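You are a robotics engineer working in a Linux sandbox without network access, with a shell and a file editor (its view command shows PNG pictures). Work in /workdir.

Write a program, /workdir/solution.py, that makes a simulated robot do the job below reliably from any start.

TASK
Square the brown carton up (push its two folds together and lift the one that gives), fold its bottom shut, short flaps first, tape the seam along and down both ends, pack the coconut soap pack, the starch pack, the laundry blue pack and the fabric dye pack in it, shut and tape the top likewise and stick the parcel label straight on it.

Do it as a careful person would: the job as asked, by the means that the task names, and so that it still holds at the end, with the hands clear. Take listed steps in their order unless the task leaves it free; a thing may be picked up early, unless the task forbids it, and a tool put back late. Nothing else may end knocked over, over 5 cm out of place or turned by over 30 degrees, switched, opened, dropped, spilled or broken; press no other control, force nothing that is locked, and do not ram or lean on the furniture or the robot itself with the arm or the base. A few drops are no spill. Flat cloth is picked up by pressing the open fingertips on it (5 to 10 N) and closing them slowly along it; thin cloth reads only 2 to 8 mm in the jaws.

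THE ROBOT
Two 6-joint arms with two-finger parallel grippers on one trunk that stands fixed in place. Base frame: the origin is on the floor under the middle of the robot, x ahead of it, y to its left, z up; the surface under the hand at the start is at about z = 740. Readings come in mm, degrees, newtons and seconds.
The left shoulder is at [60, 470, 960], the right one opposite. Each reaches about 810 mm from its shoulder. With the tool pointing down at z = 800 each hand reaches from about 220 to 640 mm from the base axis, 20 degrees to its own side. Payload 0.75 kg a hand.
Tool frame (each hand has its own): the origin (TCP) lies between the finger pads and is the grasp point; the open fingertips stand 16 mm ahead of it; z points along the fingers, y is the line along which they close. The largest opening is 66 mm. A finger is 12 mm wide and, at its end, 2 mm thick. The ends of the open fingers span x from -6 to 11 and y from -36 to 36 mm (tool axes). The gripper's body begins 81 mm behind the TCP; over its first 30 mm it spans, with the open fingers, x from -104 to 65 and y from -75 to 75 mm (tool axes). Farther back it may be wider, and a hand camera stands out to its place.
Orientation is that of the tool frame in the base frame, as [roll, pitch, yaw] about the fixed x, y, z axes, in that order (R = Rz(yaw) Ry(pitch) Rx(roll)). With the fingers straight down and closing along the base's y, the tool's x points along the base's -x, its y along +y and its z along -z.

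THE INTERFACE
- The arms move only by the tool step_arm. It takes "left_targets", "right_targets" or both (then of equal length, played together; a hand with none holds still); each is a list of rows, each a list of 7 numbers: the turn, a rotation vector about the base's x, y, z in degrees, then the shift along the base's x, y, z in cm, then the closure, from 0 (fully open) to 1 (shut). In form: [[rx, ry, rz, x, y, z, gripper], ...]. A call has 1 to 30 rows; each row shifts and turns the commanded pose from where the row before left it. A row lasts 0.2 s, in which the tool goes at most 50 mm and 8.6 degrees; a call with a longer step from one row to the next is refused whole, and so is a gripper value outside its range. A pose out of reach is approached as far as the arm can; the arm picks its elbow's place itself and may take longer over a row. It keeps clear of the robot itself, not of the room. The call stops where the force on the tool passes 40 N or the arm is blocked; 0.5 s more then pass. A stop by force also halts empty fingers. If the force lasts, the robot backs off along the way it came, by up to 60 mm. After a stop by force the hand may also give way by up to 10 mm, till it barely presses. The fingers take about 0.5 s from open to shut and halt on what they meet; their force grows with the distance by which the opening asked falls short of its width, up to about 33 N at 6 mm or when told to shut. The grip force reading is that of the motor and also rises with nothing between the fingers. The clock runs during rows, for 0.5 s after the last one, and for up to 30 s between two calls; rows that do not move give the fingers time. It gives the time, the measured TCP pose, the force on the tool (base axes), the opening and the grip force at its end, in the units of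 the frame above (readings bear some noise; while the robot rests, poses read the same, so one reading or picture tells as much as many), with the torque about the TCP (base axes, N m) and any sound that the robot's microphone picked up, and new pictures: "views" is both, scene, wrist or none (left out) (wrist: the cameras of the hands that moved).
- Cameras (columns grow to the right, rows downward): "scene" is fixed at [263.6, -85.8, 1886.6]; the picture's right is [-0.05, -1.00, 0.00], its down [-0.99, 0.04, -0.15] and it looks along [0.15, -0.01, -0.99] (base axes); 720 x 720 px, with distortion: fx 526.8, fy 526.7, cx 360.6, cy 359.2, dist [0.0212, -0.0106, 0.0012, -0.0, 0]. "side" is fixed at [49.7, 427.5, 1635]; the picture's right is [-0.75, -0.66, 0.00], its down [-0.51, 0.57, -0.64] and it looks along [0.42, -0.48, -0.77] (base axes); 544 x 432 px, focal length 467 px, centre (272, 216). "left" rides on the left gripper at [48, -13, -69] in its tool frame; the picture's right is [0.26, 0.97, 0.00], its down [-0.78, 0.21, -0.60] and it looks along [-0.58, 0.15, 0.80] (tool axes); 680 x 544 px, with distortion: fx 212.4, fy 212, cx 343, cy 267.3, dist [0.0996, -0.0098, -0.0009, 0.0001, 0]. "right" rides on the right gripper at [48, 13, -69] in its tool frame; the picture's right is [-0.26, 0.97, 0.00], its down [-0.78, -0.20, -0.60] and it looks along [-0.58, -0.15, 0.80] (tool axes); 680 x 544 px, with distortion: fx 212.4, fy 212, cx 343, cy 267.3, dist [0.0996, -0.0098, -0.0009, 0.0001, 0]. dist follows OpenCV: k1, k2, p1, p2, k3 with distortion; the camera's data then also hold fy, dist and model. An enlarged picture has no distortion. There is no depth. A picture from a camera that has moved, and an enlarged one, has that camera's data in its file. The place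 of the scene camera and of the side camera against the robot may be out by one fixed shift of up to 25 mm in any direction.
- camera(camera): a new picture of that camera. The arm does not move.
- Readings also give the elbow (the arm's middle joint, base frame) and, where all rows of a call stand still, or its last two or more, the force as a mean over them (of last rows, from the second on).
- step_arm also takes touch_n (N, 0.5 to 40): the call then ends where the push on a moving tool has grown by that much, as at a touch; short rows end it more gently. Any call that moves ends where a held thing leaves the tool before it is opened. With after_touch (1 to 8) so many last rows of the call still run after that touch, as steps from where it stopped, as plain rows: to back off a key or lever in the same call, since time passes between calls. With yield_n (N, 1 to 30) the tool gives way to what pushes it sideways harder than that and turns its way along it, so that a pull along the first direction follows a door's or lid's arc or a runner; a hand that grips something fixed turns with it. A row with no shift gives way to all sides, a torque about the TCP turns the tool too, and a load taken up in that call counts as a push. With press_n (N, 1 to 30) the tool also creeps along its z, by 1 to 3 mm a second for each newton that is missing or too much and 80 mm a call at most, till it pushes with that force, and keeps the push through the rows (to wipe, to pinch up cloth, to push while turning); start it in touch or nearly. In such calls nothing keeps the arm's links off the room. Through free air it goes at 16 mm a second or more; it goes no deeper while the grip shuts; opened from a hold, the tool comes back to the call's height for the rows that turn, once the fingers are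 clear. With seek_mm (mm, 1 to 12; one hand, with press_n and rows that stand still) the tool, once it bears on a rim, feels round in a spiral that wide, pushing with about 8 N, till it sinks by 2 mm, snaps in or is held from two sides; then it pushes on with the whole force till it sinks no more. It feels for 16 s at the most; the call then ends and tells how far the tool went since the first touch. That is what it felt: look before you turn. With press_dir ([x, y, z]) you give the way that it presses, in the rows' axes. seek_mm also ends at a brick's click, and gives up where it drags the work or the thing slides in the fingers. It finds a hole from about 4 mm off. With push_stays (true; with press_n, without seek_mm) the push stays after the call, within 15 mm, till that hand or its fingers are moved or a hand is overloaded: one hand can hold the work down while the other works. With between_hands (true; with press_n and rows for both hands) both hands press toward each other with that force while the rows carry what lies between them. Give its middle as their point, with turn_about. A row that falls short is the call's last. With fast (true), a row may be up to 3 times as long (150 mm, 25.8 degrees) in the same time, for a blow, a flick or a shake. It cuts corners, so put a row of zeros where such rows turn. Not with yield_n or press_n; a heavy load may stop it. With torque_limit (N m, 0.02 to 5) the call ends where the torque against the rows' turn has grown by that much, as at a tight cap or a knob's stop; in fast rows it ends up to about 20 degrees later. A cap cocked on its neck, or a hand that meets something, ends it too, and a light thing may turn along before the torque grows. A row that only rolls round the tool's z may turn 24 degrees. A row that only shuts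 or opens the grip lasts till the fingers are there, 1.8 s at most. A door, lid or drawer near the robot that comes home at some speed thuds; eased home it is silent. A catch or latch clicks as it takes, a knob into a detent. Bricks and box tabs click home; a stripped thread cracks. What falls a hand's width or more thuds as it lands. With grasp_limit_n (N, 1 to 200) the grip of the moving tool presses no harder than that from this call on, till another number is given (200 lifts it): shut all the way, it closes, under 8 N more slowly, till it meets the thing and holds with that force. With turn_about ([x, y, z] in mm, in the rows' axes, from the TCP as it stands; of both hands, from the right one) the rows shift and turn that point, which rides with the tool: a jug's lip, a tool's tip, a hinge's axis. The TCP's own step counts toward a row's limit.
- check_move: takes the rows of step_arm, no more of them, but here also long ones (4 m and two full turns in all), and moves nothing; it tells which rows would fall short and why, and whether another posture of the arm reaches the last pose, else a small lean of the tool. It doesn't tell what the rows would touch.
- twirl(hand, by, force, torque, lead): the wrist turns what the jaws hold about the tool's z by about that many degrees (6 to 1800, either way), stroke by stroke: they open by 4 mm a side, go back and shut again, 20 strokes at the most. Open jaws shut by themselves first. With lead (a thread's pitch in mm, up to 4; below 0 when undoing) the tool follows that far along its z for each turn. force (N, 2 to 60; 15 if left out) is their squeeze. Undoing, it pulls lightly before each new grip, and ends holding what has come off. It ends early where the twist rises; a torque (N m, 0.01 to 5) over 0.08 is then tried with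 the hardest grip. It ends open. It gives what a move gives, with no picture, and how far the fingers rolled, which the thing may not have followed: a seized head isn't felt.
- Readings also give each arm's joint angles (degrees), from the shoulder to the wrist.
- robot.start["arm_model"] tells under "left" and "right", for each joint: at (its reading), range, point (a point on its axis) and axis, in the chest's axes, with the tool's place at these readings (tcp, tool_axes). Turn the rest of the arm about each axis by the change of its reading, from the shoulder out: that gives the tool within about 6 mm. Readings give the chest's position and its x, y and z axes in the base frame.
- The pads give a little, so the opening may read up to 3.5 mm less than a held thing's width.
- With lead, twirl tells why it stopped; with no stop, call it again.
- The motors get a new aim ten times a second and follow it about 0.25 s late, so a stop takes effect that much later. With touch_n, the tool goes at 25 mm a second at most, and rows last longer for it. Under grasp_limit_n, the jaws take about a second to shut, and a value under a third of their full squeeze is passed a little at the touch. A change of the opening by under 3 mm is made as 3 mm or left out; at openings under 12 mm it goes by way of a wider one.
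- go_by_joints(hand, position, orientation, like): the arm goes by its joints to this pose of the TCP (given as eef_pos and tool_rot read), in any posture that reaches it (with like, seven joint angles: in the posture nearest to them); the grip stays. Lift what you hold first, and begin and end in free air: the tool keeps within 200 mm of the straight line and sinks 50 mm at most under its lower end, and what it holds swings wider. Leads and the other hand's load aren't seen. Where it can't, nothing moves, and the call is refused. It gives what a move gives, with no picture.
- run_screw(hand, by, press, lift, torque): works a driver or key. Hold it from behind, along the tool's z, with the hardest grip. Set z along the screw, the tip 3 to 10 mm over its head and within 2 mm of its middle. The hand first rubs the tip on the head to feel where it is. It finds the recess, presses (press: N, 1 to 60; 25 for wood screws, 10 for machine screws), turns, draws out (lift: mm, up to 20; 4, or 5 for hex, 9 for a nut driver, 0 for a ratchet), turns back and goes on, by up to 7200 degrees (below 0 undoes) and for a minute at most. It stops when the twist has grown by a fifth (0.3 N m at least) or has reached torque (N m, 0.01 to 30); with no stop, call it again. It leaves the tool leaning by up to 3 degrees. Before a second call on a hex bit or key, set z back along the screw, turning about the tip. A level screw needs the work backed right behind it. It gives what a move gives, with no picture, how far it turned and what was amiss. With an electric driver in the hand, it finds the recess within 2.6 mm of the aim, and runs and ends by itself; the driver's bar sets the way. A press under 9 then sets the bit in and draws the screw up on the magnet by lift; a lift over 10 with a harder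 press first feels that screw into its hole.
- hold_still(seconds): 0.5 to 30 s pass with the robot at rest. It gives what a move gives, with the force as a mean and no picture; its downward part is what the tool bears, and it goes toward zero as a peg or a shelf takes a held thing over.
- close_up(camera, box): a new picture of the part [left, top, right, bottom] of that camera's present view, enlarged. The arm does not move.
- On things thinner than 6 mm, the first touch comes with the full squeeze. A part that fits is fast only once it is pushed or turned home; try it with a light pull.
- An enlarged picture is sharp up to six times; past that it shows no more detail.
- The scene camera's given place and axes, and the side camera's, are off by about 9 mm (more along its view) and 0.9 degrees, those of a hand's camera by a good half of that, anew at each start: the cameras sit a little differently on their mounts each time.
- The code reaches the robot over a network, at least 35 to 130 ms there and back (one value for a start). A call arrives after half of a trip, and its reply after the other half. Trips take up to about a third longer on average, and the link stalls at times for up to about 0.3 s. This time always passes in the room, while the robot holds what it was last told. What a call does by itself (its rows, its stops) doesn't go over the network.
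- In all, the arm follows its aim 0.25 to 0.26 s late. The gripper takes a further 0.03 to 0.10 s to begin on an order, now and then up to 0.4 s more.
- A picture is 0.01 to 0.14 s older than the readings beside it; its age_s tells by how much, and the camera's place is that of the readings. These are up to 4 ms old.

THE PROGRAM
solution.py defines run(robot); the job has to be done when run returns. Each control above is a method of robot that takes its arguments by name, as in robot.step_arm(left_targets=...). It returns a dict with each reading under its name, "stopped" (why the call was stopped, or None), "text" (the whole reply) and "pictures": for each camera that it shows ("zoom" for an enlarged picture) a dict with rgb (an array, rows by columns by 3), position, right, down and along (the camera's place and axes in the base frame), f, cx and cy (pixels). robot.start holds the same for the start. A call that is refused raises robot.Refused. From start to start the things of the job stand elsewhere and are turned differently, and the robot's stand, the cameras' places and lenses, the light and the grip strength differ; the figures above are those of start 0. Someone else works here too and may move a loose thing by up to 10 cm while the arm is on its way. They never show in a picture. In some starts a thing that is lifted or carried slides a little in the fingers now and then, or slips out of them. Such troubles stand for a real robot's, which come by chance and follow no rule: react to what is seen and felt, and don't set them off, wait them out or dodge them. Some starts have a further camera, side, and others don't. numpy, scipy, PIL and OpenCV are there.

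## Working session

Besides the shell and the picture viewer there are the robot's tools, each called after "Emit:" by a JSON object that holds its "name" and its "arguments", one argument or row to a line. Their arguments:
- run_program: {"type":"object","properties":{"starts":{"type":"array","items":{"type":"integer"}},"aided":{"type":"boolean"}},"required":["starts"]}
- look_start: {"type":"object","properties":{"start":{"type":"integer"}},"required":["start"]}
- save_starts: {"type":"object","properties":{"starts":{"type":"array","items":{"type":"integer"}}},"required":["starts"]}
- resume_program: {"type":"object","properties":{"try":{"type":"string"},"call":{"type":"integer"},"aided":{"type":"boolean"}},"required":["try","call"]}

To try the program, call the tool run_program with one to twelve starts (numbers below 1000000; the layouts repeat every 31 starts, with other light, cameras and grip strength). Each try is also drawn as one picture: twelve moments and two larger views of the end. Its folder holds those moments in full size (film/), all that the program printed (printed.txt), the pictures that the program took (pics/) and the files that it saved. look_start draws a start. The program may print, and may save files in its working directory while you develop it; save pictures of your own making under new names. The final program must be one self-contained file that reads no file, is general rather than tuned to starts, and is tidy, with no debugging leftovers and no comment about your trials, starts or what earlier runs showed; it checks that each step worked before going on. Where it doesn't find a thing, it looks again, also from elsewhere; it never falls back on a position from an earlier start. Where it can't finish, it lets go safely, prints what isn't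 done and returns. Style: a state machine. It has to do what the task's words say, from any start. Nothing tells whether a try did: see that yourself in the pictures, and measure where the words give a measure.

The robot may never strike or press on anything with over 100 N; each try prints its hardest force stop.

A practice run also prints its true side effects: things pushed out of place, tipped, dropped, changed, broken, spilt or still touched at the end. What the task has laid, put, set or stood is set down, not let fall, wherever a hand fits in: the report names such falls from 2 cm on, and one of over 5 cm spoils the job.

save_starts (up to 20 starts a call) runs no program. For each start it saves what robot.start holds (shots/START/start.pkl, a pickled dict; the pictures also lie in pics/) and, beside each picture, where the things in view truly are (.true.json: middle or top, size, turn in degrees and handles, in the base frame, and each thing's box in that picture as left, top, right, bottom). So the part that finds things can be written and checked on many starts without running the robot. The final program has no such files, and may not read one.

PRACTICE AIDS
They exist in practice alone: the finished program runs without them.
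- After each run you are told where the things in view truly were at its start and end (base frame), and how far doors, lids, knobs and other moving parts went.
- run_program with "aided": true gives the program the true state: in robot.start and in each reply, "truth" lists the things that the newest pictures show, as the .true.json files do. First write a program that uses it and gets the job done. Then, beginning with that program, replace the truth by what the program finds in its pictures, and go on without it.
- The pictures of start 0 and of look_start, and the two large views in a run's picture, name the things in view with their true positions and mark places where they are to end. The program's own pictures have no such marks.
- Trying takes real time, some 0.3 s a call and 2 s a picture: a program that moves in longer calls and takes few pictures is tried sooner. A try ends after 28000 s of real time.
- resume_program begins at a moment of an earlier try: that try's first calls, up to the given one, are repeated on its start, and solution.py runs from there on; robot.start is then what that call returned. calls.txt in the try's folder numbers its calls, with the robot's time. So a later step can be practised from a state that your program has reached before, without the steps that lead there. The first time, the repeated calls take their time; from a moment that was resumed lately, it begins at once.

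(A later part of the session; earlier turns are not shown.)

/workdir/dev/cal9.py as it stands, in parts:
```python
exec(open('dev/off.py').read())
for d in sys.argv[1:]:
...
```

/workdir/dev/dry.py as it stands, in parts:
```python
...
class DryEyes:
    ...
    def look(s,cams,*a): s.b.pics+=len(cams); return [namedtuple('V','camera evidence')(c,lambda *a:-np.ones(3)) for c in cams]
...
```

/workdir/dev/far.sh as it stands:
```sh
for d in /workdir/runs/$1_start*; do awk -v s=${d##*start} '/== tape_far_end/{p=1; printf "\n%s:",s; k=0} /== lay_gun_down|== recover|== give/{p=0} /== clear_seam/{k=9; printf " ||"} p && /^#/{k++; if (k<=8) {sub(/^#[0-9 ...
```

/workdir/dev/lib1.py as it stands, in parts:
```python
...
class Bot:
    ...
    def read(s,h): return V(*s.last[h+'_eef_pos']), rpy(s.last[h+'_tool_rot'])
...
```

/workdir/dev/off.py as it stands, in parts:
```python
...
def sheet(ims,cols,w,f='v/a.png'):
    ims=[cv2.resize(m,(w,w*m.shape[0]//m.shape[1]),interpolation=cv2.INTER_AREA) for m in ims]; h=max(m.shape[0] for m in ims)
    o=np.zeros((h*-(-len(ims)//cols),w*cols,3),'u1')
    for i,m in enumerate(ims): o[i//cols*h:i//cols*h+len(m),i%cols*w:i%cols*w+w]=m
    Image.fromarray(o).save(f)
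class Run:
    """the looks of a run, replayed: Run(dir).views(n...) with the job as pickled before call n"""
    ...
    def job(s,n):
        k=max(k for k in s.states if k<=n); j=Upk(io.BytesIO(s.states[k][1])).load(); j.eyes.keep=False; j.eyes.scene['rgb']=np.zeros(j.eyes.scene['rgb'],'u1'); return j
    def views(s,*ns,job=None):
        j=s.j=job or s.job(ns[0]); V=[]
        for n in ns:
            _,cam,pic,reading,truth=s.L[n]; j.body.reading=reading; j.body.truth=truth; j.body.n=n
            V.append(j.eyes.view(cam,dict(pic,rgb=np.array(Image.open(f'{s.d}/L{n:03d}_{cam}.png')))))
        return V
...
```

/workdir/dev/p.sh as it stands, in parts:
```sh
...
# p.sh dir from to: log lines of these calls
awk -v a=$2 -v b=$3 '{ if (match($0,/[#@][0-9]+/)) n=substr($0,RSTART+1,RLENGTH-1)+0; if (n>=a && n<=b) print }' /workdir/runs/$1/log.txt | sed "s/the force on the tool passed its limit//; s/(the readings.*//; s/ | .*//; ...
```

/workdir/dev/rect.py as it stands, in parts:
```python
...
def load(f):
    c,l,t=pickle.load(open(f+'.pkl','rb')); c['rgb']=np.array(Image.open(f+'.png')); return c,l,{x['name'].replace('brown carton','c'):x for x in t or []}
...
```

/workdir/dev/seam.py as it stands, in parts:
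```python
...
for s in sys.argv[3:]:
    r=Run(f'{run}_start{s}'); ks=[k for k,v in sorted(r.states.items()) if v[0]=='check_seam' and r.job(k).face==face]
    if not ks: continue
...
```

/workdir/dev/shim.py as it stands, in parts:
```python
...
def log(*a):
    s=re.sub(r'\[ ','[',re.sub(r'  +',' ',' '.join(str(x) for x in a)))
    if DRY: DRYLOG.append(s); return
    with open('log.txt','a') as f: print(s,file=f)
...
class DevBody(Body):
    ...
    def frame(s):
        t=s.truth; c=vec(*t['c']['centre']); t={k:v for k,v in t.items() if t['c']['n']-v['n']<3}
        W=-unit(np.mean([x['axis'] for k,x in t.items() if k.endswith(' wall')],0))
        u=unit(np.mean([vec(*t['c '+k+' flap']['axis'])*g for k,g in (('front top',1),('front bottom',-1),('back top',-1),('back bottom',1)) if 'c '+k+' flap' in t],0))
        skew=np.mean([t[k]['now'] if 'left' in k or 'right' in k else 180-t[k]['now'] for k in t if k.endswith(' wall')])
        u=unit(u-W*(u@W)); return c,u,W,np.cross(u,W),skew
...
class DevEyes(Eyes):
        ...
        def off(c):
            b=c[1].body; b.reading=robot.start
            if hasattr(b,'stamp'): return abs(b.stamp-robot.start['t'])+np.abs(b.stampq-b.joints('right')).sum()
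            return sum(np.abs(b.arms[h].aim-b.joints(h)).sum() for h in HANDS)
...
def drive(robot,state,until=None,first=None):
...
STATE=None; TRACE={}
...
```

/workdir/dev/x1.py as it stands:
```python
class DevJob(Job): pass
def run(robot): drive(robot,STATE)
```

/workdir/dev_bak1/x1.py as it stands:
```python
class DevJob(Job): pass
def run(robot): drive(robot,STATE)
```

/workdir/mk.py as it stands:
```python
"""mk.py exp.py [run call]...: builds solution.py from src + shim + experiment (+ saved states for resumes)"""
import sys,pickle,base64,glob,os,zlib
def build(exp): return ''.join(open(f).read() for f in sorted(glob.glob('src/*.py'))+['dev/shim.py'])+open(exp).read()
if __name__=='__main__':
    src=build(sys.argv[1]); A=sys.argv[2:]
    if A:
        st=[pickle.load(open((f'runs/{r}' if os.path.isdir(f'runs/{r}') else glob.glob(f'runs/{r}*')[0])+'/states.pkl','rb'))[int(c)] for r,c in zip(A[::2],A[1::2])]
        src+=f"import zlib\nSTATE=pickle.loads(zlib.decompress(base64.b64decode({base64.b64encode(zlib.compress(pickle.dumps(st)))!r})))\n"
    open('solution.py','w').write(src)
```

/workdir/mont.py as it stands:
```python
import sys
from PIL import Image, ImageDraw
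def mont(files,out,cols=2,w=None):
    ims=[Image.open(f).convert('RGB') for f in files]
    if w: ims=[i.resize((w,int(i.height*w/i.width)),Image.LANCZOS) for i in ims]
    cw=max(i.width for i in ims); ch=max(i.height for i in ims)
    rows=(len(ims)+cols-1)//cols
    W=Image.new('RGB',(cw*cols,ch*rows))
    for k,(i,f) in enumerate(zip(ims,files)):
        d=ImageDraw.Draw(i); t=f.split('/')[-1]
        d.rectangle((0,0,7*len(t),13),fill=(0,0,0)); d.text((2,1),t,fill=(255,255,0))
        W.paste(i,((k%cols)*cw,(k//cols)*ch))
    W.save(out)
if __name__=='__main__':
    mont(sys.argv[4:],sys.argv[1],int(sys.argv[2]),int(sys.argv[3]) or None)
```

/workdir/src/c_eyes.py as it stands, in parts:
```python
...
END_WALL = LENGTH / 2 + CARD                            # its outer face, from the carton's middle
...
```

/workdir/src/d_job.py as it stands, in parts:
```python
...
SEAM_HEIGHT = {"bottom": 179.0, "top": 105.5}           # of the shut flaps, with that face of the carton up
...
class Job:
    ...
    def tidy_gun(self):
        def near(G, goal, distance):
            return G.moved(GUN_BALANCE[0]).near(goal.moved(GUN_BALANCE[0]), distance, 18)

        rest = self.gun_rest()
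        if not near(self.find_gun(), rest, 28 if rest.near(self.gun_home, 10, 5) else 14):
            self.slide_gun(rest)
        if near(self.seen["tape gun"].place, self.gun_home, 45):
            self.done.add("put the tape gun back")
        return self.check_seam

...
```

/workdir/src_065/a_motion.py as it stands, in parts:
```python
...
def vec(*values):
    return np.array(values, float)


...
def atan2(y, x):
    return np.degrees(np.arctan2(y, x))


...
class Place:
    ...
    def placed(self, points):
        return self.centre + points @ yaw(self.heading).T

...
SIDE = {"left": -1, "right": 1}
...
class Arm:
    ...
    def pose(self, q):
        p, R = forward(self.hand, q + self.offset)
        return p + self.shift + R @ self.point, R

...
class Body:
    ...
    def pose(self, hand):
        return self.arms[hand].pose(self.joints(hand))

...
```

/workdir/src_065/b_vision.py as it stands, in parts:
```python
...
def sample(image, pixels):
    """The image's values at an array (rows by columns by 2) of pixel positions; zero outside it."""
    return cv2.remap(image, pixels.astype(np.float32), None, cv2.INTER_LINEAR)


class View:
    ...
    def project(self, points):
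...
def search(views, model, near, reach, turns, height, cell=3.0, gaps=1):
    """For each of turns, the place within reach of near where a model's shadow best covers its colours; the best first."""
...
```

```bash
cd /workdir; cat > dev/ends.py <<'E'
"""ends.py run starts...: rectified end walls from the two hand looks that close each check_seam"""
exec(open('dev/off.py').read())
run=sys.argv[1]; cols=[]; DATA=[]
for s in sys.argv[2:]:
    r=Run(f'{run}_start{s}'); keys=sorted(r.states); col=[]
    for face in ('bottom','top'):
        ks=[k for k in keys if r.states[k][0]=='check_seam' and r.job(k).face==face]
        if not ks: col+=[np.zeros((90,140,3),'u1')]*2; continue
        nxt=min(k for k in keys if k>ks[-1]); ns=[n for n in sorted(r.L) if ks[-1]<n<=nxt][-2:]; j=r.job(nxt); V=r.views(*ns,job=j); K=j.carton; top=SEAM_HEIGHT[face]
        for v in V:
            a,b=np.meshgrid(np.arange(-70,70,1.),np.arange(-5,85,1.)); P=K.placed(np.stack([0*a+SIDE[v.camera]*END_WALL,a,top-b],-1)); px=v.project(P)
            raw=sample(v.rgb,px); DATA.append((s,face,v.camera,raw,sample(v.free,px)))
            im=np.clip(raw*110/np.median(raw),0,255).astype('u1'); im[5+np.arange(0,80,10),:5]=255; cv2.putText(im,s,(112,86),0,.4,(255,255,255),1); col.append(im)
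    cols.append(np.concatenate(col))
pickle.dump(DATA,open(f'v/ends_{run}.pkl','wb')); sheet(cols,len(cols),140)
E
python3 dev/ends.py 066 39 55 56 61 62 63 64 65 66 67 68 69; for s in 39 61 65 55; do echo "-- $s"; awk '/== tape_far_end/{p=1} /== clear_seam|== recover/{p=0} p' runs/066_start$s/log.txt | grep -v "^#" | sed "s/NOTE#[0-9]* //; s/{'heard': //; s/ side.*//; s/ K \[.*//" | tr '\n' ';' | sed 's/== tape_far/\n/g; s/  */ /g' | cut -c1-700; echo; done
```

```text
-- 39

_end @184 t381; G true [-144. 4. -15.] 63 arm [-144. 0. -16.] 63; inhand#187 [-22.1 -0.3 -44.7] 48.1; 'rip'}; G true [-125. 5. -13.] 64 arm [-116. 3. 2.] 70; inhand#190 None true [-21.9 -8. -42.9] 47.2; 'rip'}; G true [-126. 5. -37.] 65 arm [-116. 3. -20.] 71; inhand#193 None true [-22. -8.3 -42.8] 46.9;== cut_tape @193 t392; {'stopped': 'stopped in row 3 (right hand): the force on the tool passed its limit at 40 N (the readings are from after the stop); the commanded pose is now the measured one', 'heard': 'rip', 'stopped;TROUBLE cut_tape stopped in row 3 (right hand): the force on the tool passed its limit at 40 N (the readings are from after the stop); the commanded pose is now the measur
_end @257 t520; G true [-141. -5. -15.] 62 arm [-143. 1. -16.] 62; inhand#260 [-19.3 -0.4 -42.7] 47.3; G true [-127. -30. -16.] 62 arm [-113. 5. 6.] 69; inhand#263 None true [-25.4 -6.9 -37.1] 37.5; G true [-125. -33. -44.] 63 arm [-112. 4. -21.] 71; inhand#266 None true [-25.4 -7.3 -36.9] 36.8; G true [-124. -38. -14.] 64 arm [-110. 4. 11.] 72; inhand#269 None true [-25.9 -5.9 -36.3] 34.7; G true [-125. -45. -41.] 64 arm [-109. 4. -13.] 74; inhand#272 None true [-28.3 -7.1 -35.3] 32.9; G true [-123. -54. -14.] 65 arm [-105. 3. 17.] 76; inhand#275 None true [-29.2 -8.2 -34. ] 30.6; G true [-124. -56. -40.] 65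 arm [-104. 3. -6.] 77; inhand#278 None true [-29.2 -8. -33.9] 30.4;== cut_tape @278
_end @347 t684; G true [-140. 1. -17.] 63 arm [-140. 2. -17.] 63; inhand#350 [-22.2 -0.3 -44.5] 47.7; G true [-129. -15. -21.] 61 arm [-112. 5. 4.] 70; inhand#353 None true [-25.1 -8.8 -40.1] 41.4; 'rip, rip'}; G true [-128. -18. -48.] 62 arm [-112. 4. -23.] 71; inhand#356 None true [-25.3 -8.6 -39.9] 41.0;== cut_tape @356 t695; G true [-128. -20. -51.] 50 arm [-107. 3. -30.] 60; 'snap'}; G true [-131. -22. -52.] 43 arm [-105. 4. -31.] 53;

-- 61

_end @169 t349; G true [-144. -2. -20.] 64 arm [-144. 2. -19.] 63; inhand#172 [-28.3 -0.7 -41.9] 47.4; 'rip'}; G true [-126. 0. -10.] 67 arm [-120. 6. -1.] 69; inhand#175 [-25.8 -1.9 -42.6] 48.6; 'rip'}; G true [-125. 1. -36.] 68 arm [-120. 3. -25.] 71; inhand#178 [-27.4 -2.1 -41. ] 47.7;== cut_tape @178 t360; 'rip'}; G true [-127. 2. -46.] 54 arm [-114. 4. -31.] 59; G true [-127. 2. -46.] 47 arm [-111. 4. -33.] 52; 'snap'}; G true [-126. 3. -47.] 42 arm [-109. 5. -34.] 47;
_end @409 t799; G true [-142. -4. -23.] 64 arm [-143. 3. -22.] 63; inhand#412 [-26.8 -0.6 -40.8] 48.4; 'rip'}; G true [-125. -2. -22.] 65 arm [-117. 4. -8.] 70; inhand#415 [-21.8 -1.6 -36.7] 50.2; G true [-126. -2. -39.] 66 arm [-117. 4. -22.] 71; inhand#418 [-21.9 -1.3 -34.4] 49.8; 'rip'}; G true [-127. -3. -20.] 67 arm [-116. 5. -2.] 73; inhand#421 [-20.2 -1.3 -34.8] 50.5; 'rip'}; G true [-125. -4. -27.] 69 arm [-116. 5. -11.] 74; inhand#424 None true [-25.9 -1.1 -48.3] 48.9;== cut_tape @424 t817; G true [-125. -6. -35.] 56 arm [-113. 4. -20.] 61; G true [-126. -5. -36.] 49 arm [-110. 4. -21.] 54; G true [-126. -6. -36.] 43 arm [-110. 4. -23.] 49; 'snap'}; G true [-127. -5. -36.] 39 arm [-

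-- 65

_end @179 t370; G true [-141. -12. -21.] 64 arm [-141. 1. -20.] 63; inhand#182 [-25.9 -0.2 -43. ] 45.7; G true [-126. -25. -23.] 64 arm [-113. 2. -2.] 71; inhand#185 None true [-29.6 -2.6 -44.4] 39.5; G true [-125. -26. -47.] 65 arm [-114. 1. -27.] 71; inhand#188 None true [-30. -3.7 -43.6] 39.7; G true [-126. -28. -20.] 65 arm [-112. 2. 5.] 74; inhand#191 None true [-31. -4.8 -43.4] 38.7; G true [-124. -37. -48.] 66 arm [-109. 0. -21.] 75; inhand#194 None true [-32.6 -5.4 -42.5] 36.3; G true [-124. -48. -21.] 66 arm [-105. 1. 13.] 77; inhand#197 None true [-35.6 -6.8 -41. ] 32.4; G true [-123. -52. -45.] 66 arm [-104. 1. -10.] 78; inhand#200 None true [-35.4 -6.6 -39.8] 31.6;== cut_tape @20
_end @264 t526; G true [-144. -2. -22.] 63 arm [-143. 4. -18.] 63; inhand#267 [-23.4 -0.2 -42.3] 48.1; 'rip'}; G true [-127. -3. -18.] 64 arm [-116. 6. 1.] 71; inhand#270 None true [-25. -3.1 -46.1] 45.8; 'rip'}; G true [-126. -4. -44.] 65 arm [-115. 5. -25.] 71; inhand#273 None true [-24.2 -3.2 -45.1] 45.3;== cut_tape @273 t537; 'rip'}; G true [-128. -11. -52.] 51 arm [-107. 5. -30.] 60; 'snap'}; G true [-128. -13. -53.] 44 arm [-105. 5. -32.] 53;

-- 55

_end @174 t372; G true [-140. 1. -15.] 64 arm [-143. -1. -16.] 63; inhand#177 [-23.6 -0.5 -42.6] 48.6; 'rip, rip'}; G true [-125. 3. -15.] 64 arm [-119. 4. 1.] 70; inhand#180 None true [-18.1 -8.5 -38.8] 48.1; 'rip, rip'}; G true [-125. 2. -40.] 65 arm [-119. 3. -24.] 71; inhand#183 None true [-17.6 -7.5 -39.8] 48.3;== cut_tape @183 t383; G true [-126. 4. -47.] 53 arm [-116. 4. -32.] 59; G true [-126. 3. -47.] 46 arm [-113. 3. -32.] 52; 'snap'}; G true [-127. 1. -47.] 41 arm [-113. 2. -33.] 47;
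_end @431 t862; G true [-138. -3. -27.] 63 arm [-140. -1. -26.] 63; inhand#434 [-32.5 -0. -42.1] 40.5; 'rip'}; G true [-125. -9. -25.] 64 arm [-116. 1. -8.] 70; inhand#437 None true [-31. -8.4 -38.6] 36.9; G true [-126. -13. -39.] 64 arm [-116. 0. -21.] 71; inhand#440 None true [-32. -8.4 -38.1] 35.7; G true [-125. -17. -23.] 64 arm [-113. 1. 1.] 73; inhand#443 None true [-32.9 -9.4 -37.4] 34.3; G true [-126. -18. -36.] 65 arm [-111. 1. -12.] 74; inhand#446 None true [-34.3 -10.6 -37.5] 33.8; G true [-126. -23. -21.] 65 arm [-110. 0. 9.] 76; inhand#449 None true [-34.3 -11.7 -35.9] 32.6; 'rip'}; G true [-126. -22. -31.] 65 arm [-109. 1. -1.] 77; inhand#452 None true [-35.1 -11.7 -36.5] 31.9;
```

View /workdir/v/a.png

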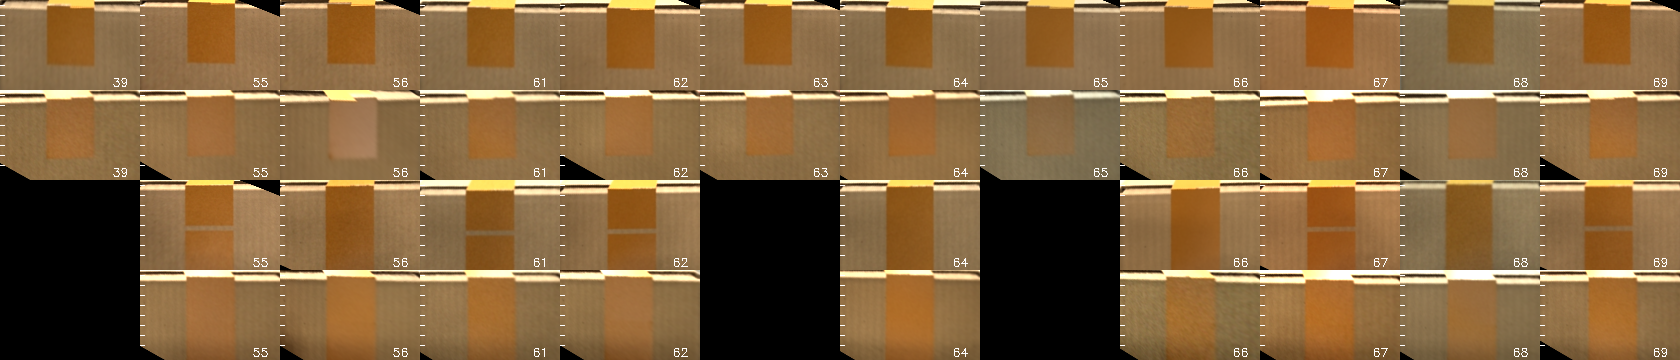

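```bash
cd /workdir; awk '/== hold_flaps/{p=1} /== cut_tape/{if(p)exit} p' runs/066_start65/log.txt | sed "s/NOTE#[0-9]* //; s/{'heard': //" | cut -c1-150; echo; for s in 39 55 56 61 62 63 64 65 66 67 68 69; do echo -n "$s: "; awk '/== tape_far_end/{k=0;p=1} /== cut_tape/{p=0} p&&/ G /{k++; if(k<=3){match($0,/true \[[^]]*\]/); split(substr($0,RSTART+6,RLENGTH-7),a," "); match($0,/K \[.*g/); t=substr($0,RSTART+2,RLENGTH-4); match($0,/side.*tip/); if(k!=2) printf "n%s K%s s%s %s",a[2],t,substr($0,RSTART+5,RLENGTH-9),(k==3?"| ":"> ")}}' runs/066_start$s/log.txt | sed 's/\.//g'; echo; done
```

```text
== hold_flaps @156 t324
 conf#159 carton [375 -34] -33 [92 52 89 51 88] s0.91 d0.3 err [-3.6 -1.4] 0.0 | bB52 bW89 fB52 lB100 lW91 rB96 rW91
#160 l p[384 -35 966] e[1 2 0] F[1 -3 5] g56
#164 l p[383 -38 923] e[0 -1 0] F[-4 -1 29] g32
== start_tape @164 t335
 inhand#166 [-24.5 -0.3 -44.9] 49.2 side 0.2 true [-21.4 5.4 -48.8] 48.5 side 0.7
#167 r p[498 -110 868] e[2 0 3] F[0 1 0] g22
#169 r p[468 -92 874] e[9 -6 -2] F[-11 -10 -10] g24
 'rip, rip'}
#170 r p[466 -91 917] e[7 -5 -3] F[-12 -11 -13] g24
== round_edge @170 t349
 'rip'}
#171 r p[456 -84 936] e[0 0 -5] F[18 11 4] g22
 'rip, rip'}
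#172 r p[434 -71 932] e[7 -5 1] F[11 8 14] g22
== shift_hold @172 t356
#173 l p[384 -36 940] e[1 1 -1] F[1 0 -7] g33
#174 l p[369 41 944] e[0 -1 0] F[-10 7 0] g0
 conf#175 carton [380 -34] -33 [91 90 90 90 90] s0.81 d0.3 err [0.2 1.6] 0.1 | bB91 bW89 fB91 lB103 lW91 rB98 rW91
#176 l p[370 42 921] e[2 1 -1] F[-2 2 25] g0
== tape_seam @176 t363
 'rip, rip, rip'}
#177 r p[311 14 931] e[11 -3 0] F[-1 -9 6] g22
 conf#178 carton [374 -38] -31 [90 90 90 90 90] s0.81 d1.7 err [-3.3 -4. ] 1.3 | bB91 bW89 fB91 lB104 lW91 rB98
 'rip'}
#179 r p[297 24 931] e[12 -3 0] F[-1 -10 5] g22
== tape_far_end @179 t370
#180 r p[261 44 899] e[-1 2 3] F[3 -15 -4] g22
 G true [-141. -12. -21.] 64 arm [-141. 1. -20.] 63 K [-4. -8.] 0 g 22.0 side -4 tip 0.0
 inhand#182 [-25.9 -0.2 -43. ] 45.7 side 0.1 true [-26.9 4.9 -45.1] 43.2 side -0.5
#183 r p[285 29 917] e[0 2 0] F[2 -21 -6] g24
 G true [-126. -25. -23.] 64 arm [-113. 2. -2.] 71 K [-4. -8.] 0 g 23.5 side -9 tip 0.0
 inhand#185 None true [-29.6 -2.6 -44.4] 39.5 side 7.0
#186 r p[284 28 892] e[-1 2 1] F[-4 4 -1] g24
 G true [-125. -26. -47.] 65 arm [-114. 1. -27.] 71 K [-4. -8.] 0 g 23.5 side -9 tip 0.0
 inhand#188 None true [-30. -3.7 -43.6] 39.7 side 7.0
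#189 r p[286 28 924] e[-2 4 -2] F[1 -21 -5] g24
 G true [-126. -28. -20.] 65 arm [-112. 2. 5.] 74 K [-4. -8.] 0 g 23.8 side -10 tip 0.0
 inhand#191 None true [-31. -4.8 -43.4] 38.7 side 8.5
#192 r p[287 25 898] e[-1 1 -1] F[-5 5 -1] g24
 G true [-124. -37. -48.] 66 arm [-109. 0. -21.] 75 K [-4. -8.] 0 g 24.1 side -12 tip 0.0
 inhand#194 None true [-32.6 -5.4 -42.5] 36.3 side 9.1
#195 r p[291 24 932] e[0 2 -2] F[-4 4 -1] g25
 G true [-124. -48. -21.] 66 arm [-105. 1. 13.] 77 K [-4. -8.] 0 g 24.9 side -16 tip 0.0
 inhand#197 None true [-35.6 -6.8 -41. ] 32.4 side 11.3
#198 r p[292 23 909] e[0 1 1] F[-3 0 1] g25
 G true [-123. -52. -45.] 66 arm [-104. 1. -10.] 78 K [-4. -8.] 0 g 24.9 side -17 tip 0.0
 inhand#200 None true [-35.4 -6.6 -39.8] 31.6 side 11.1

39: n4 K[1 -7] 0 s-1 > n5 K[1 -7] 0 s-1 | n-5 K[1 -5] 0 s-3 > n-33 K[0 -4] 0 s-12 | n1 K[1 -5] 0 s-1 > n-18 K[2 -4] 0 s-7 | 
55: n1 K[4 -5] 1 s-1 > n2 K[4 -5] 1 s-1 | n-3 K[3 -4] 0 s-2 > n-13 K[3 -4] 0 s-5 | 
56: n-1 K[0 -9] -1 s-1 > n-1 K[0 -9] -1 s-1 | n-9 K[-1 -7] 0 s-3 > n-11 K[-1 -7] 0 s-4 | 
61: n-2 K[-3 -2] 0 s0 > n1 K[-3 -2] 0 s1 | n-4 K[-4 0] 0 s0 > n-2 K[-4 0] 0 s0 | 
62: n0 K[2 -6] 0 s0 > n-2 K[3 -7] 0 s-1 | n-1 K[1 -5] 0 s-2 > n-4 K[1 -5] 0 s-3 | 
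63: n8 K[-2 -5] 0 s2 > n6 K[-2 -5] 0 s1 | 
64: n-1 K[-3 -7] 0 s-1 > n-3 K[-3 -7] 0 s-1 | n-4 K[-3 -4] 0 s-1 > n-1 K[-3 -4] 0 s-1 | 
65: n-12 K[-4 -8] 0 s-4 > n-26 K[-4 -8] 0 s-9 | n-2 K[-3 -10] -1 s-1 > n-4 K[-3 -10] -1 s-2 | 
66: n-6 K[-1 -4] 1 s-3 > n-15 K[-1 -4] 1 s-5 | n-9 K[-1 -0] 0 s-2 > n-15 K[-1 -1] 0 s-5 | 
67: n4 K[-2 -5] 0 s-1 > n-1 K[-2 -5] 0 s-2 | n-3 K[-2 -2] 0 s-2 > n-3 K[-2 -2] 0 s-1 | 
68: n-2 K[-2 -3] 1 s-2 > n-12 K[-2 -3] 1 s-4 | n-6 K[-0 -2] 1 s-3 > n-5 K[-0 -2] 1 s-3 | 
69: n3 K[-0 -2] 1 s-1 > n0 K[-0 -2] 1 s-1 | n-1 K[0 -2] 0 s0 > n0 K[0 -2] 0 s0 | 
```

```bash
cd /workdir; awk '/== cut_tape/{p=1} /== lay_gun_down/{if(p)exit} p' runs/066_start39/log.txt | cut -c1-420; cat > dev/forces.py <<'E'
import sys,re,glob,numpy as np,collections
best=collections.defaultdict(list)
for f in sorted(glob.glob(f'runs/{sys.argv[1]}_start*/log.txt')):
    s=re.search(r'start(\d+)',f)[1]; cur=''; m=collections.defaultdict(float)
    for l in open(f):
        if l.startswith('=='): cur=l.split()[1]
        for h,F in re.findall(r'([lr]) p\[[^]]*\] e\[[^]]*\] F\[([^]]*)\]',l): m[cur,h]=max(m[cur,h],np.linalg.norm([float(x) for x in F.split()]))
    for k,v in m.items(): best[k].append((round(v),s))
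for k,v in best.items():
    v.sort(reverse=True)
    if v[0][0]>=28: print(*k,*[f'{a}({b})' for a,b in v[:5]])
E
python3 dev/forces.py 066
```

```text
== cut_tape @193 t392
 NOTE#194 {'stopped': 'stopped in row 3 (right hand): the force on the tool passed its limit at 40 N (the readings are from after the stop); the commanded pose is now the measured one', 'heard': 'rip', 'stopped
#194
TROUBLE cut_tape stopped in row 3 (right hand): the force on the tool passed its limit at 40 N (the readings are from after the stop); the commanded pose is now the measured one
 T bB91 bW89 fB90 lB101 lW91 rB96 ('c', [334, -109, 866], -34.0, 90) ('gun', [191, 88, 970], -36.0, 89)
== recover:cut_tape @195 t394
 NOTE#196 {'heard': 'snap'}
#196 r p[236 -5 1023] e[1 6 13] F[1 2 -12] g24
#197 l p[381 50 1054] e[7 -11 44] F[1 -1 -7] g0
square l 32(63) 31(62) 31(39) 30(55) 29(69)
square r 38(55) 31(62) 30(67) 30(64) 30(61)
fold_short_flaps l 28(69) 26(39) 25(66) 23(64) 22(68)
fold_short_flaps r 29(64) 29(61) 27(69) 27(67) 27(56)
fold_long_flaps l 33(69) 32(67) 31(64) 29(63) 29(62)
fold_long_flaps r 34(69) 31(67) 30(56) 29(62) 28(61)
hold_flaps l 32(56) 31(66) 31(62) 30(69) 30(61)
shift_hold l 29(62) 28(68) 28(66) 27(65) 27(64)
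tape_far_end r 31(64) 31(61) 31(39) 25(66) 25(56)
cut_tape r 32(64) 32(61) 31(66) 30(56) 30(39)
turn_over l 29(66) 27(56) 26(64) 25(63) 25(62)
turn_over r 32(63) 26(66) 26(61) 25(67) 25(55)
fetch_pack l 28(68) 25(66) 25(55) 20(64) 14(56)
lay_label l 28(68) 24(61) 24(56) 23(62) 22(69)
```

```bash
cd /workdir; cat > dev/x4.py <<'E'
class DevJob(Job): pass
_play=DevBody.play
def play(s,paths):
    if s.cur!='turn_over' or s.quiet or len(paths)<2: return _play(s,paths)
    N=len(paths['left'])
    for i in range(0,N,6):
        _play(s,{h:p[i:i+6] for h,p in paths.items()})
        if N<8: continue
        e=s.job.eyes; e.keep=False; v=e.look(['scene'],vec(380,-20,900),230)[0]; e.keep=True; Image.fromarray(np.clip(v.rgb,0,255).astype('u1')).save(f'g{s.n:03d}.png')
        c,u,w,n,skew=s.frame(); L=lambda h:np.array([u,n,w])@(s.pose(h)[0]-c); R=s.pose('left')[1]
        log('  roll',round(atan2(u[2],abs(w[2])*np.sign(w[2]))),'n',(n*57).round(),'l',L('left').round(),'r',L('right').round(),'y.n',round(57*R[:,1]@n,1),'y',round(atan2(R[:,1]@w,R[:,1]@u)))
DevBody.play=play
def run(robot): drive(robot,STATE,until=lambda j,n:n in('spread_flaps','recover'))
E
python3 mk.py dev/x4.py 066_start63 201 066_start65 300
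```

```text
(no output)
```

Emit:
{"name": "resume_program", "arguments": {
  "try": "066_start63",
  "call": 201,
  "aided": true
}}

```text
start 63: the program ran to its end; ended at 474 s after 49 calls; force stops 0; side effects: none; picture: runs/067_start63/film.png
truly, at the start (base frame, mm): brown carton middle [471.0, -69.0, 742.0], turned -98.0 degrees; coconut soap pack middle [592.0, 258.0, 762.0], turned -145.0 degrees; brown carton inside top [427.0, -63.0, 818.0], turned -98.0 degrees; starch pack middle [541.0, 330.0, 761.0], turned -145.0 degrees; laundry blue pack middle [487.0, 184.0, 759.0], turned -145.0 degrees; fabric dye pack middle [436.0, 256.0, 758.0], turned -145.0 degrees; parcel label middle [486.0, -620.0, 815.0], turned -89.0 degrees; brown carton back bottom flap middle [362.0, -205.0, 751.0], turned to 0.0 degrees (shut 90.0, open 0.0); goods tray middle [514.0, 257.0, 745.0], turned 125.0 degrees; brown carton left bottom flap middle [392.0, -22.0, 748.0], turned to 0.0 degrees (shut 90.0, open 0.0); brown carton front bottom flap middle [383.0, -56.0, 742.0], turned to 0.0 degrees (shut 90.0, open 0.0); brown carton back wall middle [449.0, -217.0, 751.0], turned to 178.0 degrees (shut 90.0, open 0.0); brown carton left wall middle [476.0, -34.0, 748.0], turned to 2.0 degrees (shut 90.0, open 0.0); brown carton back top flap middle [537.0, -230.0, 751.0], turned to 0.0 degrees (shut 90.0, open 0.0); brown carton left top flap middle [560.0, -46.0, 748.0], turned to 0.0 degrees (shut 90.0, open 0.0); brown carton front top flap middle [559.0, -82.0, 742.0], turned to 0.0 degrees (shut 90.0, open 0.0)
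truly, at the end (base frame, mm): brown carton middle [340.0, -84.0, 866.0], turned -33.0 degrees; coconut soap pack middle [592.0, 258.0, 762.0], turned -145.0 degrees; brown carton inside top [381.0, -20.0, 911.0], turned -33.0 degrees; starch pack middle [541.0, 330.0, 761.0], turned -145.0 degrees; laundry blue pack middle [487.0, 184.0, 759.0], turned -145.0 degrees; fabric dye pack middle [436.0, 256.0, 758.0], turned -145.0 degrees; parcel label middle [486.0, -620.0, 815.0], turned -89.0 degrees; blue tape gun middle [489.0, -405.0, 769.0], turned 16.0 degrees; brown carton left bottom flap middle [318.0, 22.0, 908.0], turned to 98.6 degrees (shut 90.0, open 0.0); brown carton back bottom flap middle [400.0, 15.0, 917.0], turned to 90.6 degrees (shut 90.0, open 0.0); brown carton front bottom flap middle [361.0, -52.0, 917.0], turned to 90.8 degrees (shut 90.0, open 0.0); brown carton back wall middle [420.0, 47.0, 866.0], turned to 88.9 degrees (shut 90.0, open 0.0); brown carton right bottom flap middle [442.0, -60.0, 906.0], turned to 100.3 degrees (shut 90.0, open 0.0); brown carton left wall middle [286.0, 42.0, 866.0], turned to 91.1 degrees (shut 90.0, open 0.0); brown carton right wall middle [474.0, -79.0, 866.0], turned to 91.1 degrees (shut 90.0, open 0.0); label feeder middle [512.0, -619.0, 777.0], turned -89.0 degrees
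truly, parts that move: brown carton back bottom flap turns from 90 (shut) to 0 (open) degrees: 0 at the start, -7.4 to 91 on the way, 90.6 at the end; brown carton left bottom flap turns from 90 (shut) to 0 (open) degrees: 0 at the start, 0 to 163.2 on the way, 98.6 at the end; brown carton front bottom flap turns from 90 (shut) to 0 (open) degrees: 0 at the start, -1.5 to 91 on the way, 90.8 at the end; brown carton back wall turns from 90 (shut) to 0 (open) degrees: 178 at the start, 45 to 178 on the way, 88.9 at the end; brown carton left wall turns from 90 (shut) to 0 (open) degrees: 2 at the start, 2 to 135 on the way, 91.1 at the end; brown carton back top flap turns from 90 (shut) to 0 (open) degrees: 0 at the start, -1.9 to 1.8 on the way, 0.9 at the end; brown carton left top flap turns from 90 (shut) to 0 (open) degrees: 0 at the start, 0 to 0 on the way, -0 at the end; brown carton front top flap turns from 90 (shut) to 0 (open) degrees: 0 at the start, 0 to 3.2 on the way, -0 at the end
```

```bash
cd /workdir; cat runs/067_start63/log.txt | sed 's/\.\([] ]\)/\1/g' | cut -c1-140; python3 mont.py v/a.png 5 300 $(ls runs/067_start63/g*.png | sed -n 2,11p)
```

```text
== turn_over @201 t425
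 conf#205 carton [382 -36] -32 [91 87 87 90 87] s0.89 d0.2 err [-0.4 -1 ] 0.3 | bB91 bW89 fB91 lB100 lW91 rB102 rW91
#206 l p[437 48 878] e[0 -2 3] F[4 -2 4] g36 r p[328 -122 874] e[1 0 -2] F[3 0 5] g0
 roll 180 n [30 48 -0] l [2 179 -12] r [0 -22 -8] y.n 0.5 y 180
#208 l p[433 44 840] e[-1 -2 4] F[0 1 2] g36 r p[332 -117 834] e[2 1 -2] F[-7 -5 6] g0
 roll 180 n [30 48 -0] l [1 174 26] r [1 -16 32] y.n 0.8 y 180
#213 l p[425 31 833] e[-2 -2 -3] F[2 8 -2] g36 r p[337 -106 836] e[-1 0 0] F[-8 -11 3] g0
 roll 180 n [30 48 -0] l [1 162 33] r [-1 -2 30] y.n 0.1 y -180
#215 l p[425 32 833] e[-2 -2 -3] F[6 17 -1] g36 r p[337 -105 837] e[-1 0 1] F[-18 -22 6] g0
 roll 180 n [30 48 -0] l [2 162 33] r [-1 -1 29] y.n 0.3 y -180
#217 l p[423 32 871] e[-3 -2 -5] F[8 14 -6] g36 r p[335 -106 873] e[-3 0 -3] F[-8 -14 -10] g0
#218 l p[419 34 939] e[-3 -6 1] F[24 4 -4] g36 r p[334 -102 931] e[-4 -2 -7] F[-17 -21 -3] g0
 roll -180 n [29 49 3] l [3 161 30] r [-1 -0 30] y.n 0.7 y 179
#220 l p[409 56 948] e[-3 -3 3] F[3 17 2] g36 r p[333 -84 942] e[-3 -2 -3] F[-18 -22 0] g0
 roll 175 n [26 51 3] l [2 160 34] r [-1 -0 30] y.n -0.1 y 167
#222 l p[410 56 945] e[-2 -3 0] F[1 18 3] g36 r p[334 -84 941] e[-2 -1 -4] F[-13 -20 0] g0
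 roll 172 n [27 50 0] l [0 159 28] r [-1 -1 31] y.n -0.1 y 135
#224 l p[411 56 945] e[-1 -4 0] F[1 18 1] g36 r p[334 -84 942] e[-2 -1 -3] F[-13 -19 0] g0
 roll 172 n [26 51 0] l [3 159 29] r [-1 -1 30] y.n -0.5 y 99
#226 l p[411 56 944] e[-1 -3 -1] F[17 10 -6] g36 r p[333 -83 941] e[-3 0 -4] F[-12 -18 1] g0
 roll 171 n [27 50 1] l [3 159 30] r [-1 -1 31] y.n -0.6 y 64
#228 l p[409 57 942] e[-3 -2 -3] F[17 10 -6] g36 r p[334 -83 942] e[-3 0 -3] F[-13 -18 1] g0
 roll 171 n [27 50 0] l [0 159 32] r [-1 -0 30] y.n -0.4 y 29
#230 l p[411 57 943] e[-1 -2 -2] F[14 12 -5] g36 r p[334 -83 942] e[-3 0 -3] F[-12 -18 0] g0
 roll 170 n [27 50 1] l [2 160 32] r [-1 -0 30] y.n -0.2 y 12
#232 l p[428 49 877] e[-1 -4 -2] F[-7 24 3] g36 r p[339 -86 879] e[-1 -1 -1] F[-5 -14 4] g0
 roll 170 n [31 48 0] l [2 161 33] r [-1 -1 30] y.n -0.5 y 10
#234 l p[428 49 837] e[-2 -4 -1] F[-4 22 4] g36 r p[339 -86 839] e[-1 0 1] F[-6 -12 6] g0
 roll 177 n [31 48 1] l [2 160 35] r [1 -1 30] y.n -0.7 y 2
#236 l p[429 49 820] e[-1 -4 -1] F[6 14 3] g36 r p[338 -85 825] e[-2 0 4] F[-12 -15 10] g0
 roll 179 n [31 48 0] l [2 161 47] r [-1 -0 41] y.n -0.5 y 0
#238 l p[435 57 820] e[1 -2 -2] F[-9 4 3] g36 r p[336 -93 822] e[0 -2 0] F[7 7 -10] g0
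 roll 180 n [31 48 -0] l [4 170 46] r [2 -10 44] y.n -0.1 y 0
#240 l p[438 63 819] e[1 -1 -4] F[-10 4 2] g36 r p[333 -99 823] e[1 -2 0] F[8 8 -7] g0
 roll 180 n [31 48 -0] l [3 177 47] r [2 -16 43] y.n -0.0 y 0
#242 l p[445 73 910] e[2 -1 -1] F[0 1 -6] g36 r p[329 -106 912] e[2 0 1] F[0 0 -8] g0
 roll 180 n [31 48 -0] l [3 189 -44] r [3 -24 -46] y.n 0.3 y 0
#244 l p[447 76 953] e[1 -3 -2] F[-1 0 -6] g36 r p[325 -111 956] e[1 -1 1] F[-1 2 -8] g0
 roll 180 n [31 48 -0] l [4 193 -87] r [2 -31 -90] y.n -0.0 y 0
 see#249 carton [385 -16] -33 [92 -2 0 2 1] s0.80 d0.2 err [-0.4 1.6] 0.2 | bB91 bW89 fB91 lB99 lW91 rB100 rW91
== spread_flaps @249 t473
== end @249 t473
UNDONE ['pack the coconut soap pack', 'pack the starch pack', 'pack the laundry blue pack', 'pack the fabric dye pack', 'fold the top shut',
 T bB91 bW89 fB91 lB99 lW91 rB100 rW91 ('c', [340, -84, 866], -33.0, 90) ('gun', [489, -405, 769], 16.0, 0)
```

View /workdir/v/a.png

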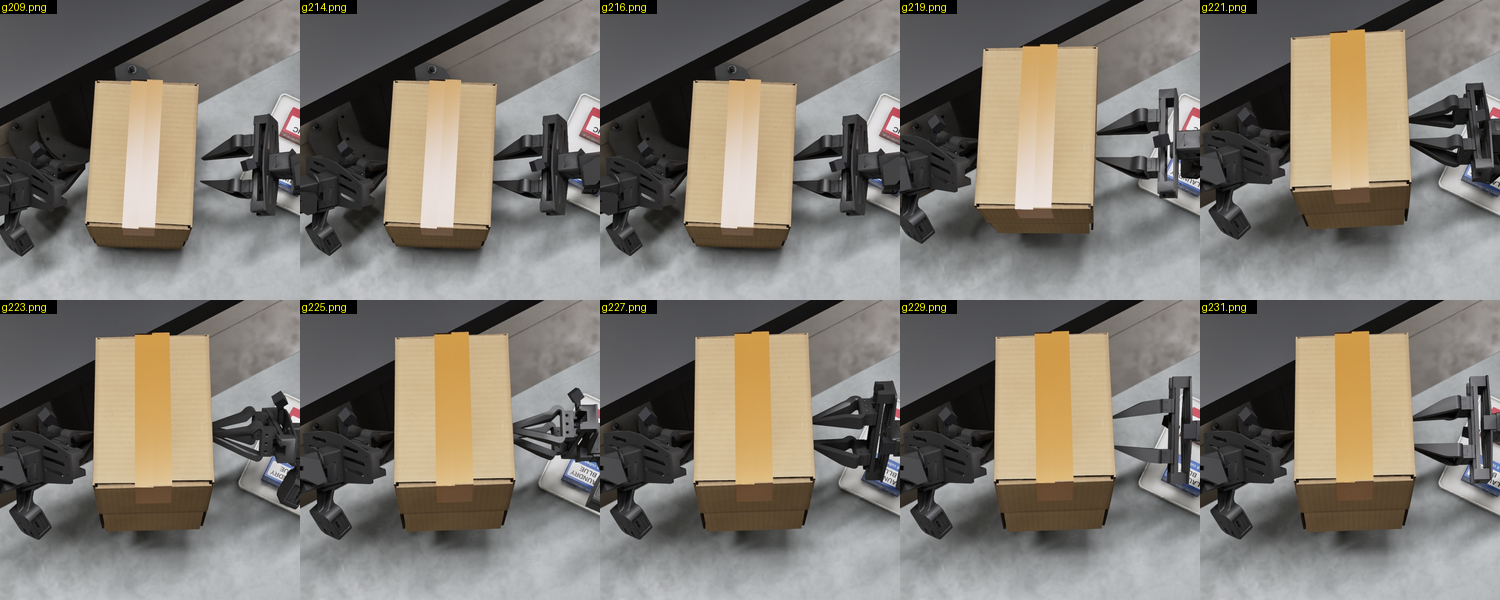

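```bash
cd /workdir; python3 - <<'E'
import pickle,numpy as np
D=pickle.load(open('v/ends_066.pkl','rb'))
a=np.arange(-70,70); 
def con(raw,rows):
    c=np.log(raw[rows]+8); L,S,R=(np.median(c[:,abs(a-m)<=12],1) for m in (-44,0,44)); d=S-(L+R)/2
    return np.linalg.norm(d,axis=1),np.linalg.norm(d-d.mean(1,keepdims=True),axis=1)
for cam in ('left','right'):
  for k in (0,1):
    print(cam,'all' if k==0 else 'chroma')
    print(' tape min',*[f"{con(r,slice(15,40))[k].min():.2f}" for s,f,c,r,_ in D if c==cam])
    print(' bare max',*[f"{con(r,slice(74,86))[k].max():.2f}" for s,f,c,r,_ in D if c==cam and f=='bottom'])
print('free',[f"{fr[15:90,14:126].min():.0f}" for s,f,c,r,fr in D if f=='top'])
E
```

```text
left all
 tape min 0.73 0.85 0.69 0.90 0.85 0.87 0.85 0.84 0.93 0.81 0.85 0.79 0.81 0.83 0.82 0.85 0.86 0.76 0.77 0.86 0.74
 bare max 0.01 0.02 0.04 0.04 0.05 0.06 0.04 0.02 0.01 0.02 0.03 0.02
left chroma
 tape min 0.56 0.65 0.51 0.66 0.54 0.66 0.55 0.64 0.64 0.63 0.65 0.55 0.61 0.61 0.57 0.62 0.53 0.56 0.50 0.65 0.52
 bare max 0.01 0.01 0.01 0.01 0.01 0.02 0.01 0.01 0.00 0.01 0.01 0.01
right all
 tape min 0.19 0.17 0.18 0.23 0.28 0.23 0.36 0.19 0.14 0.24 0.23 0.36 0.17 0.20 0.22 0.19 0.25 0.17 0.21 0.20 0.37
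 bare max 0.08 0.05 0.06 0.09 1.79 0.03 0.06 0.04 0.07 0.07 0.08 1.97
right chroma
 tape min 0.18 0.16 0.17 0.04 0.28 0.23 0.33 0.18 0.14 0.21 0.20 0.34 0.16 0.18 0.21 0.19 0.25 0.17 0.21 0.20 0.36
 bare max 0.02 0.01 0.01 0.01 0.23 0.01 0.01 0.01 0.02 0.02 0.01 0.23
free ['1', '0', '0', '0', '1', '0', '1', '0', '1', '0', '1', '0', '1', '0', '1', '0', '1', '0']
```

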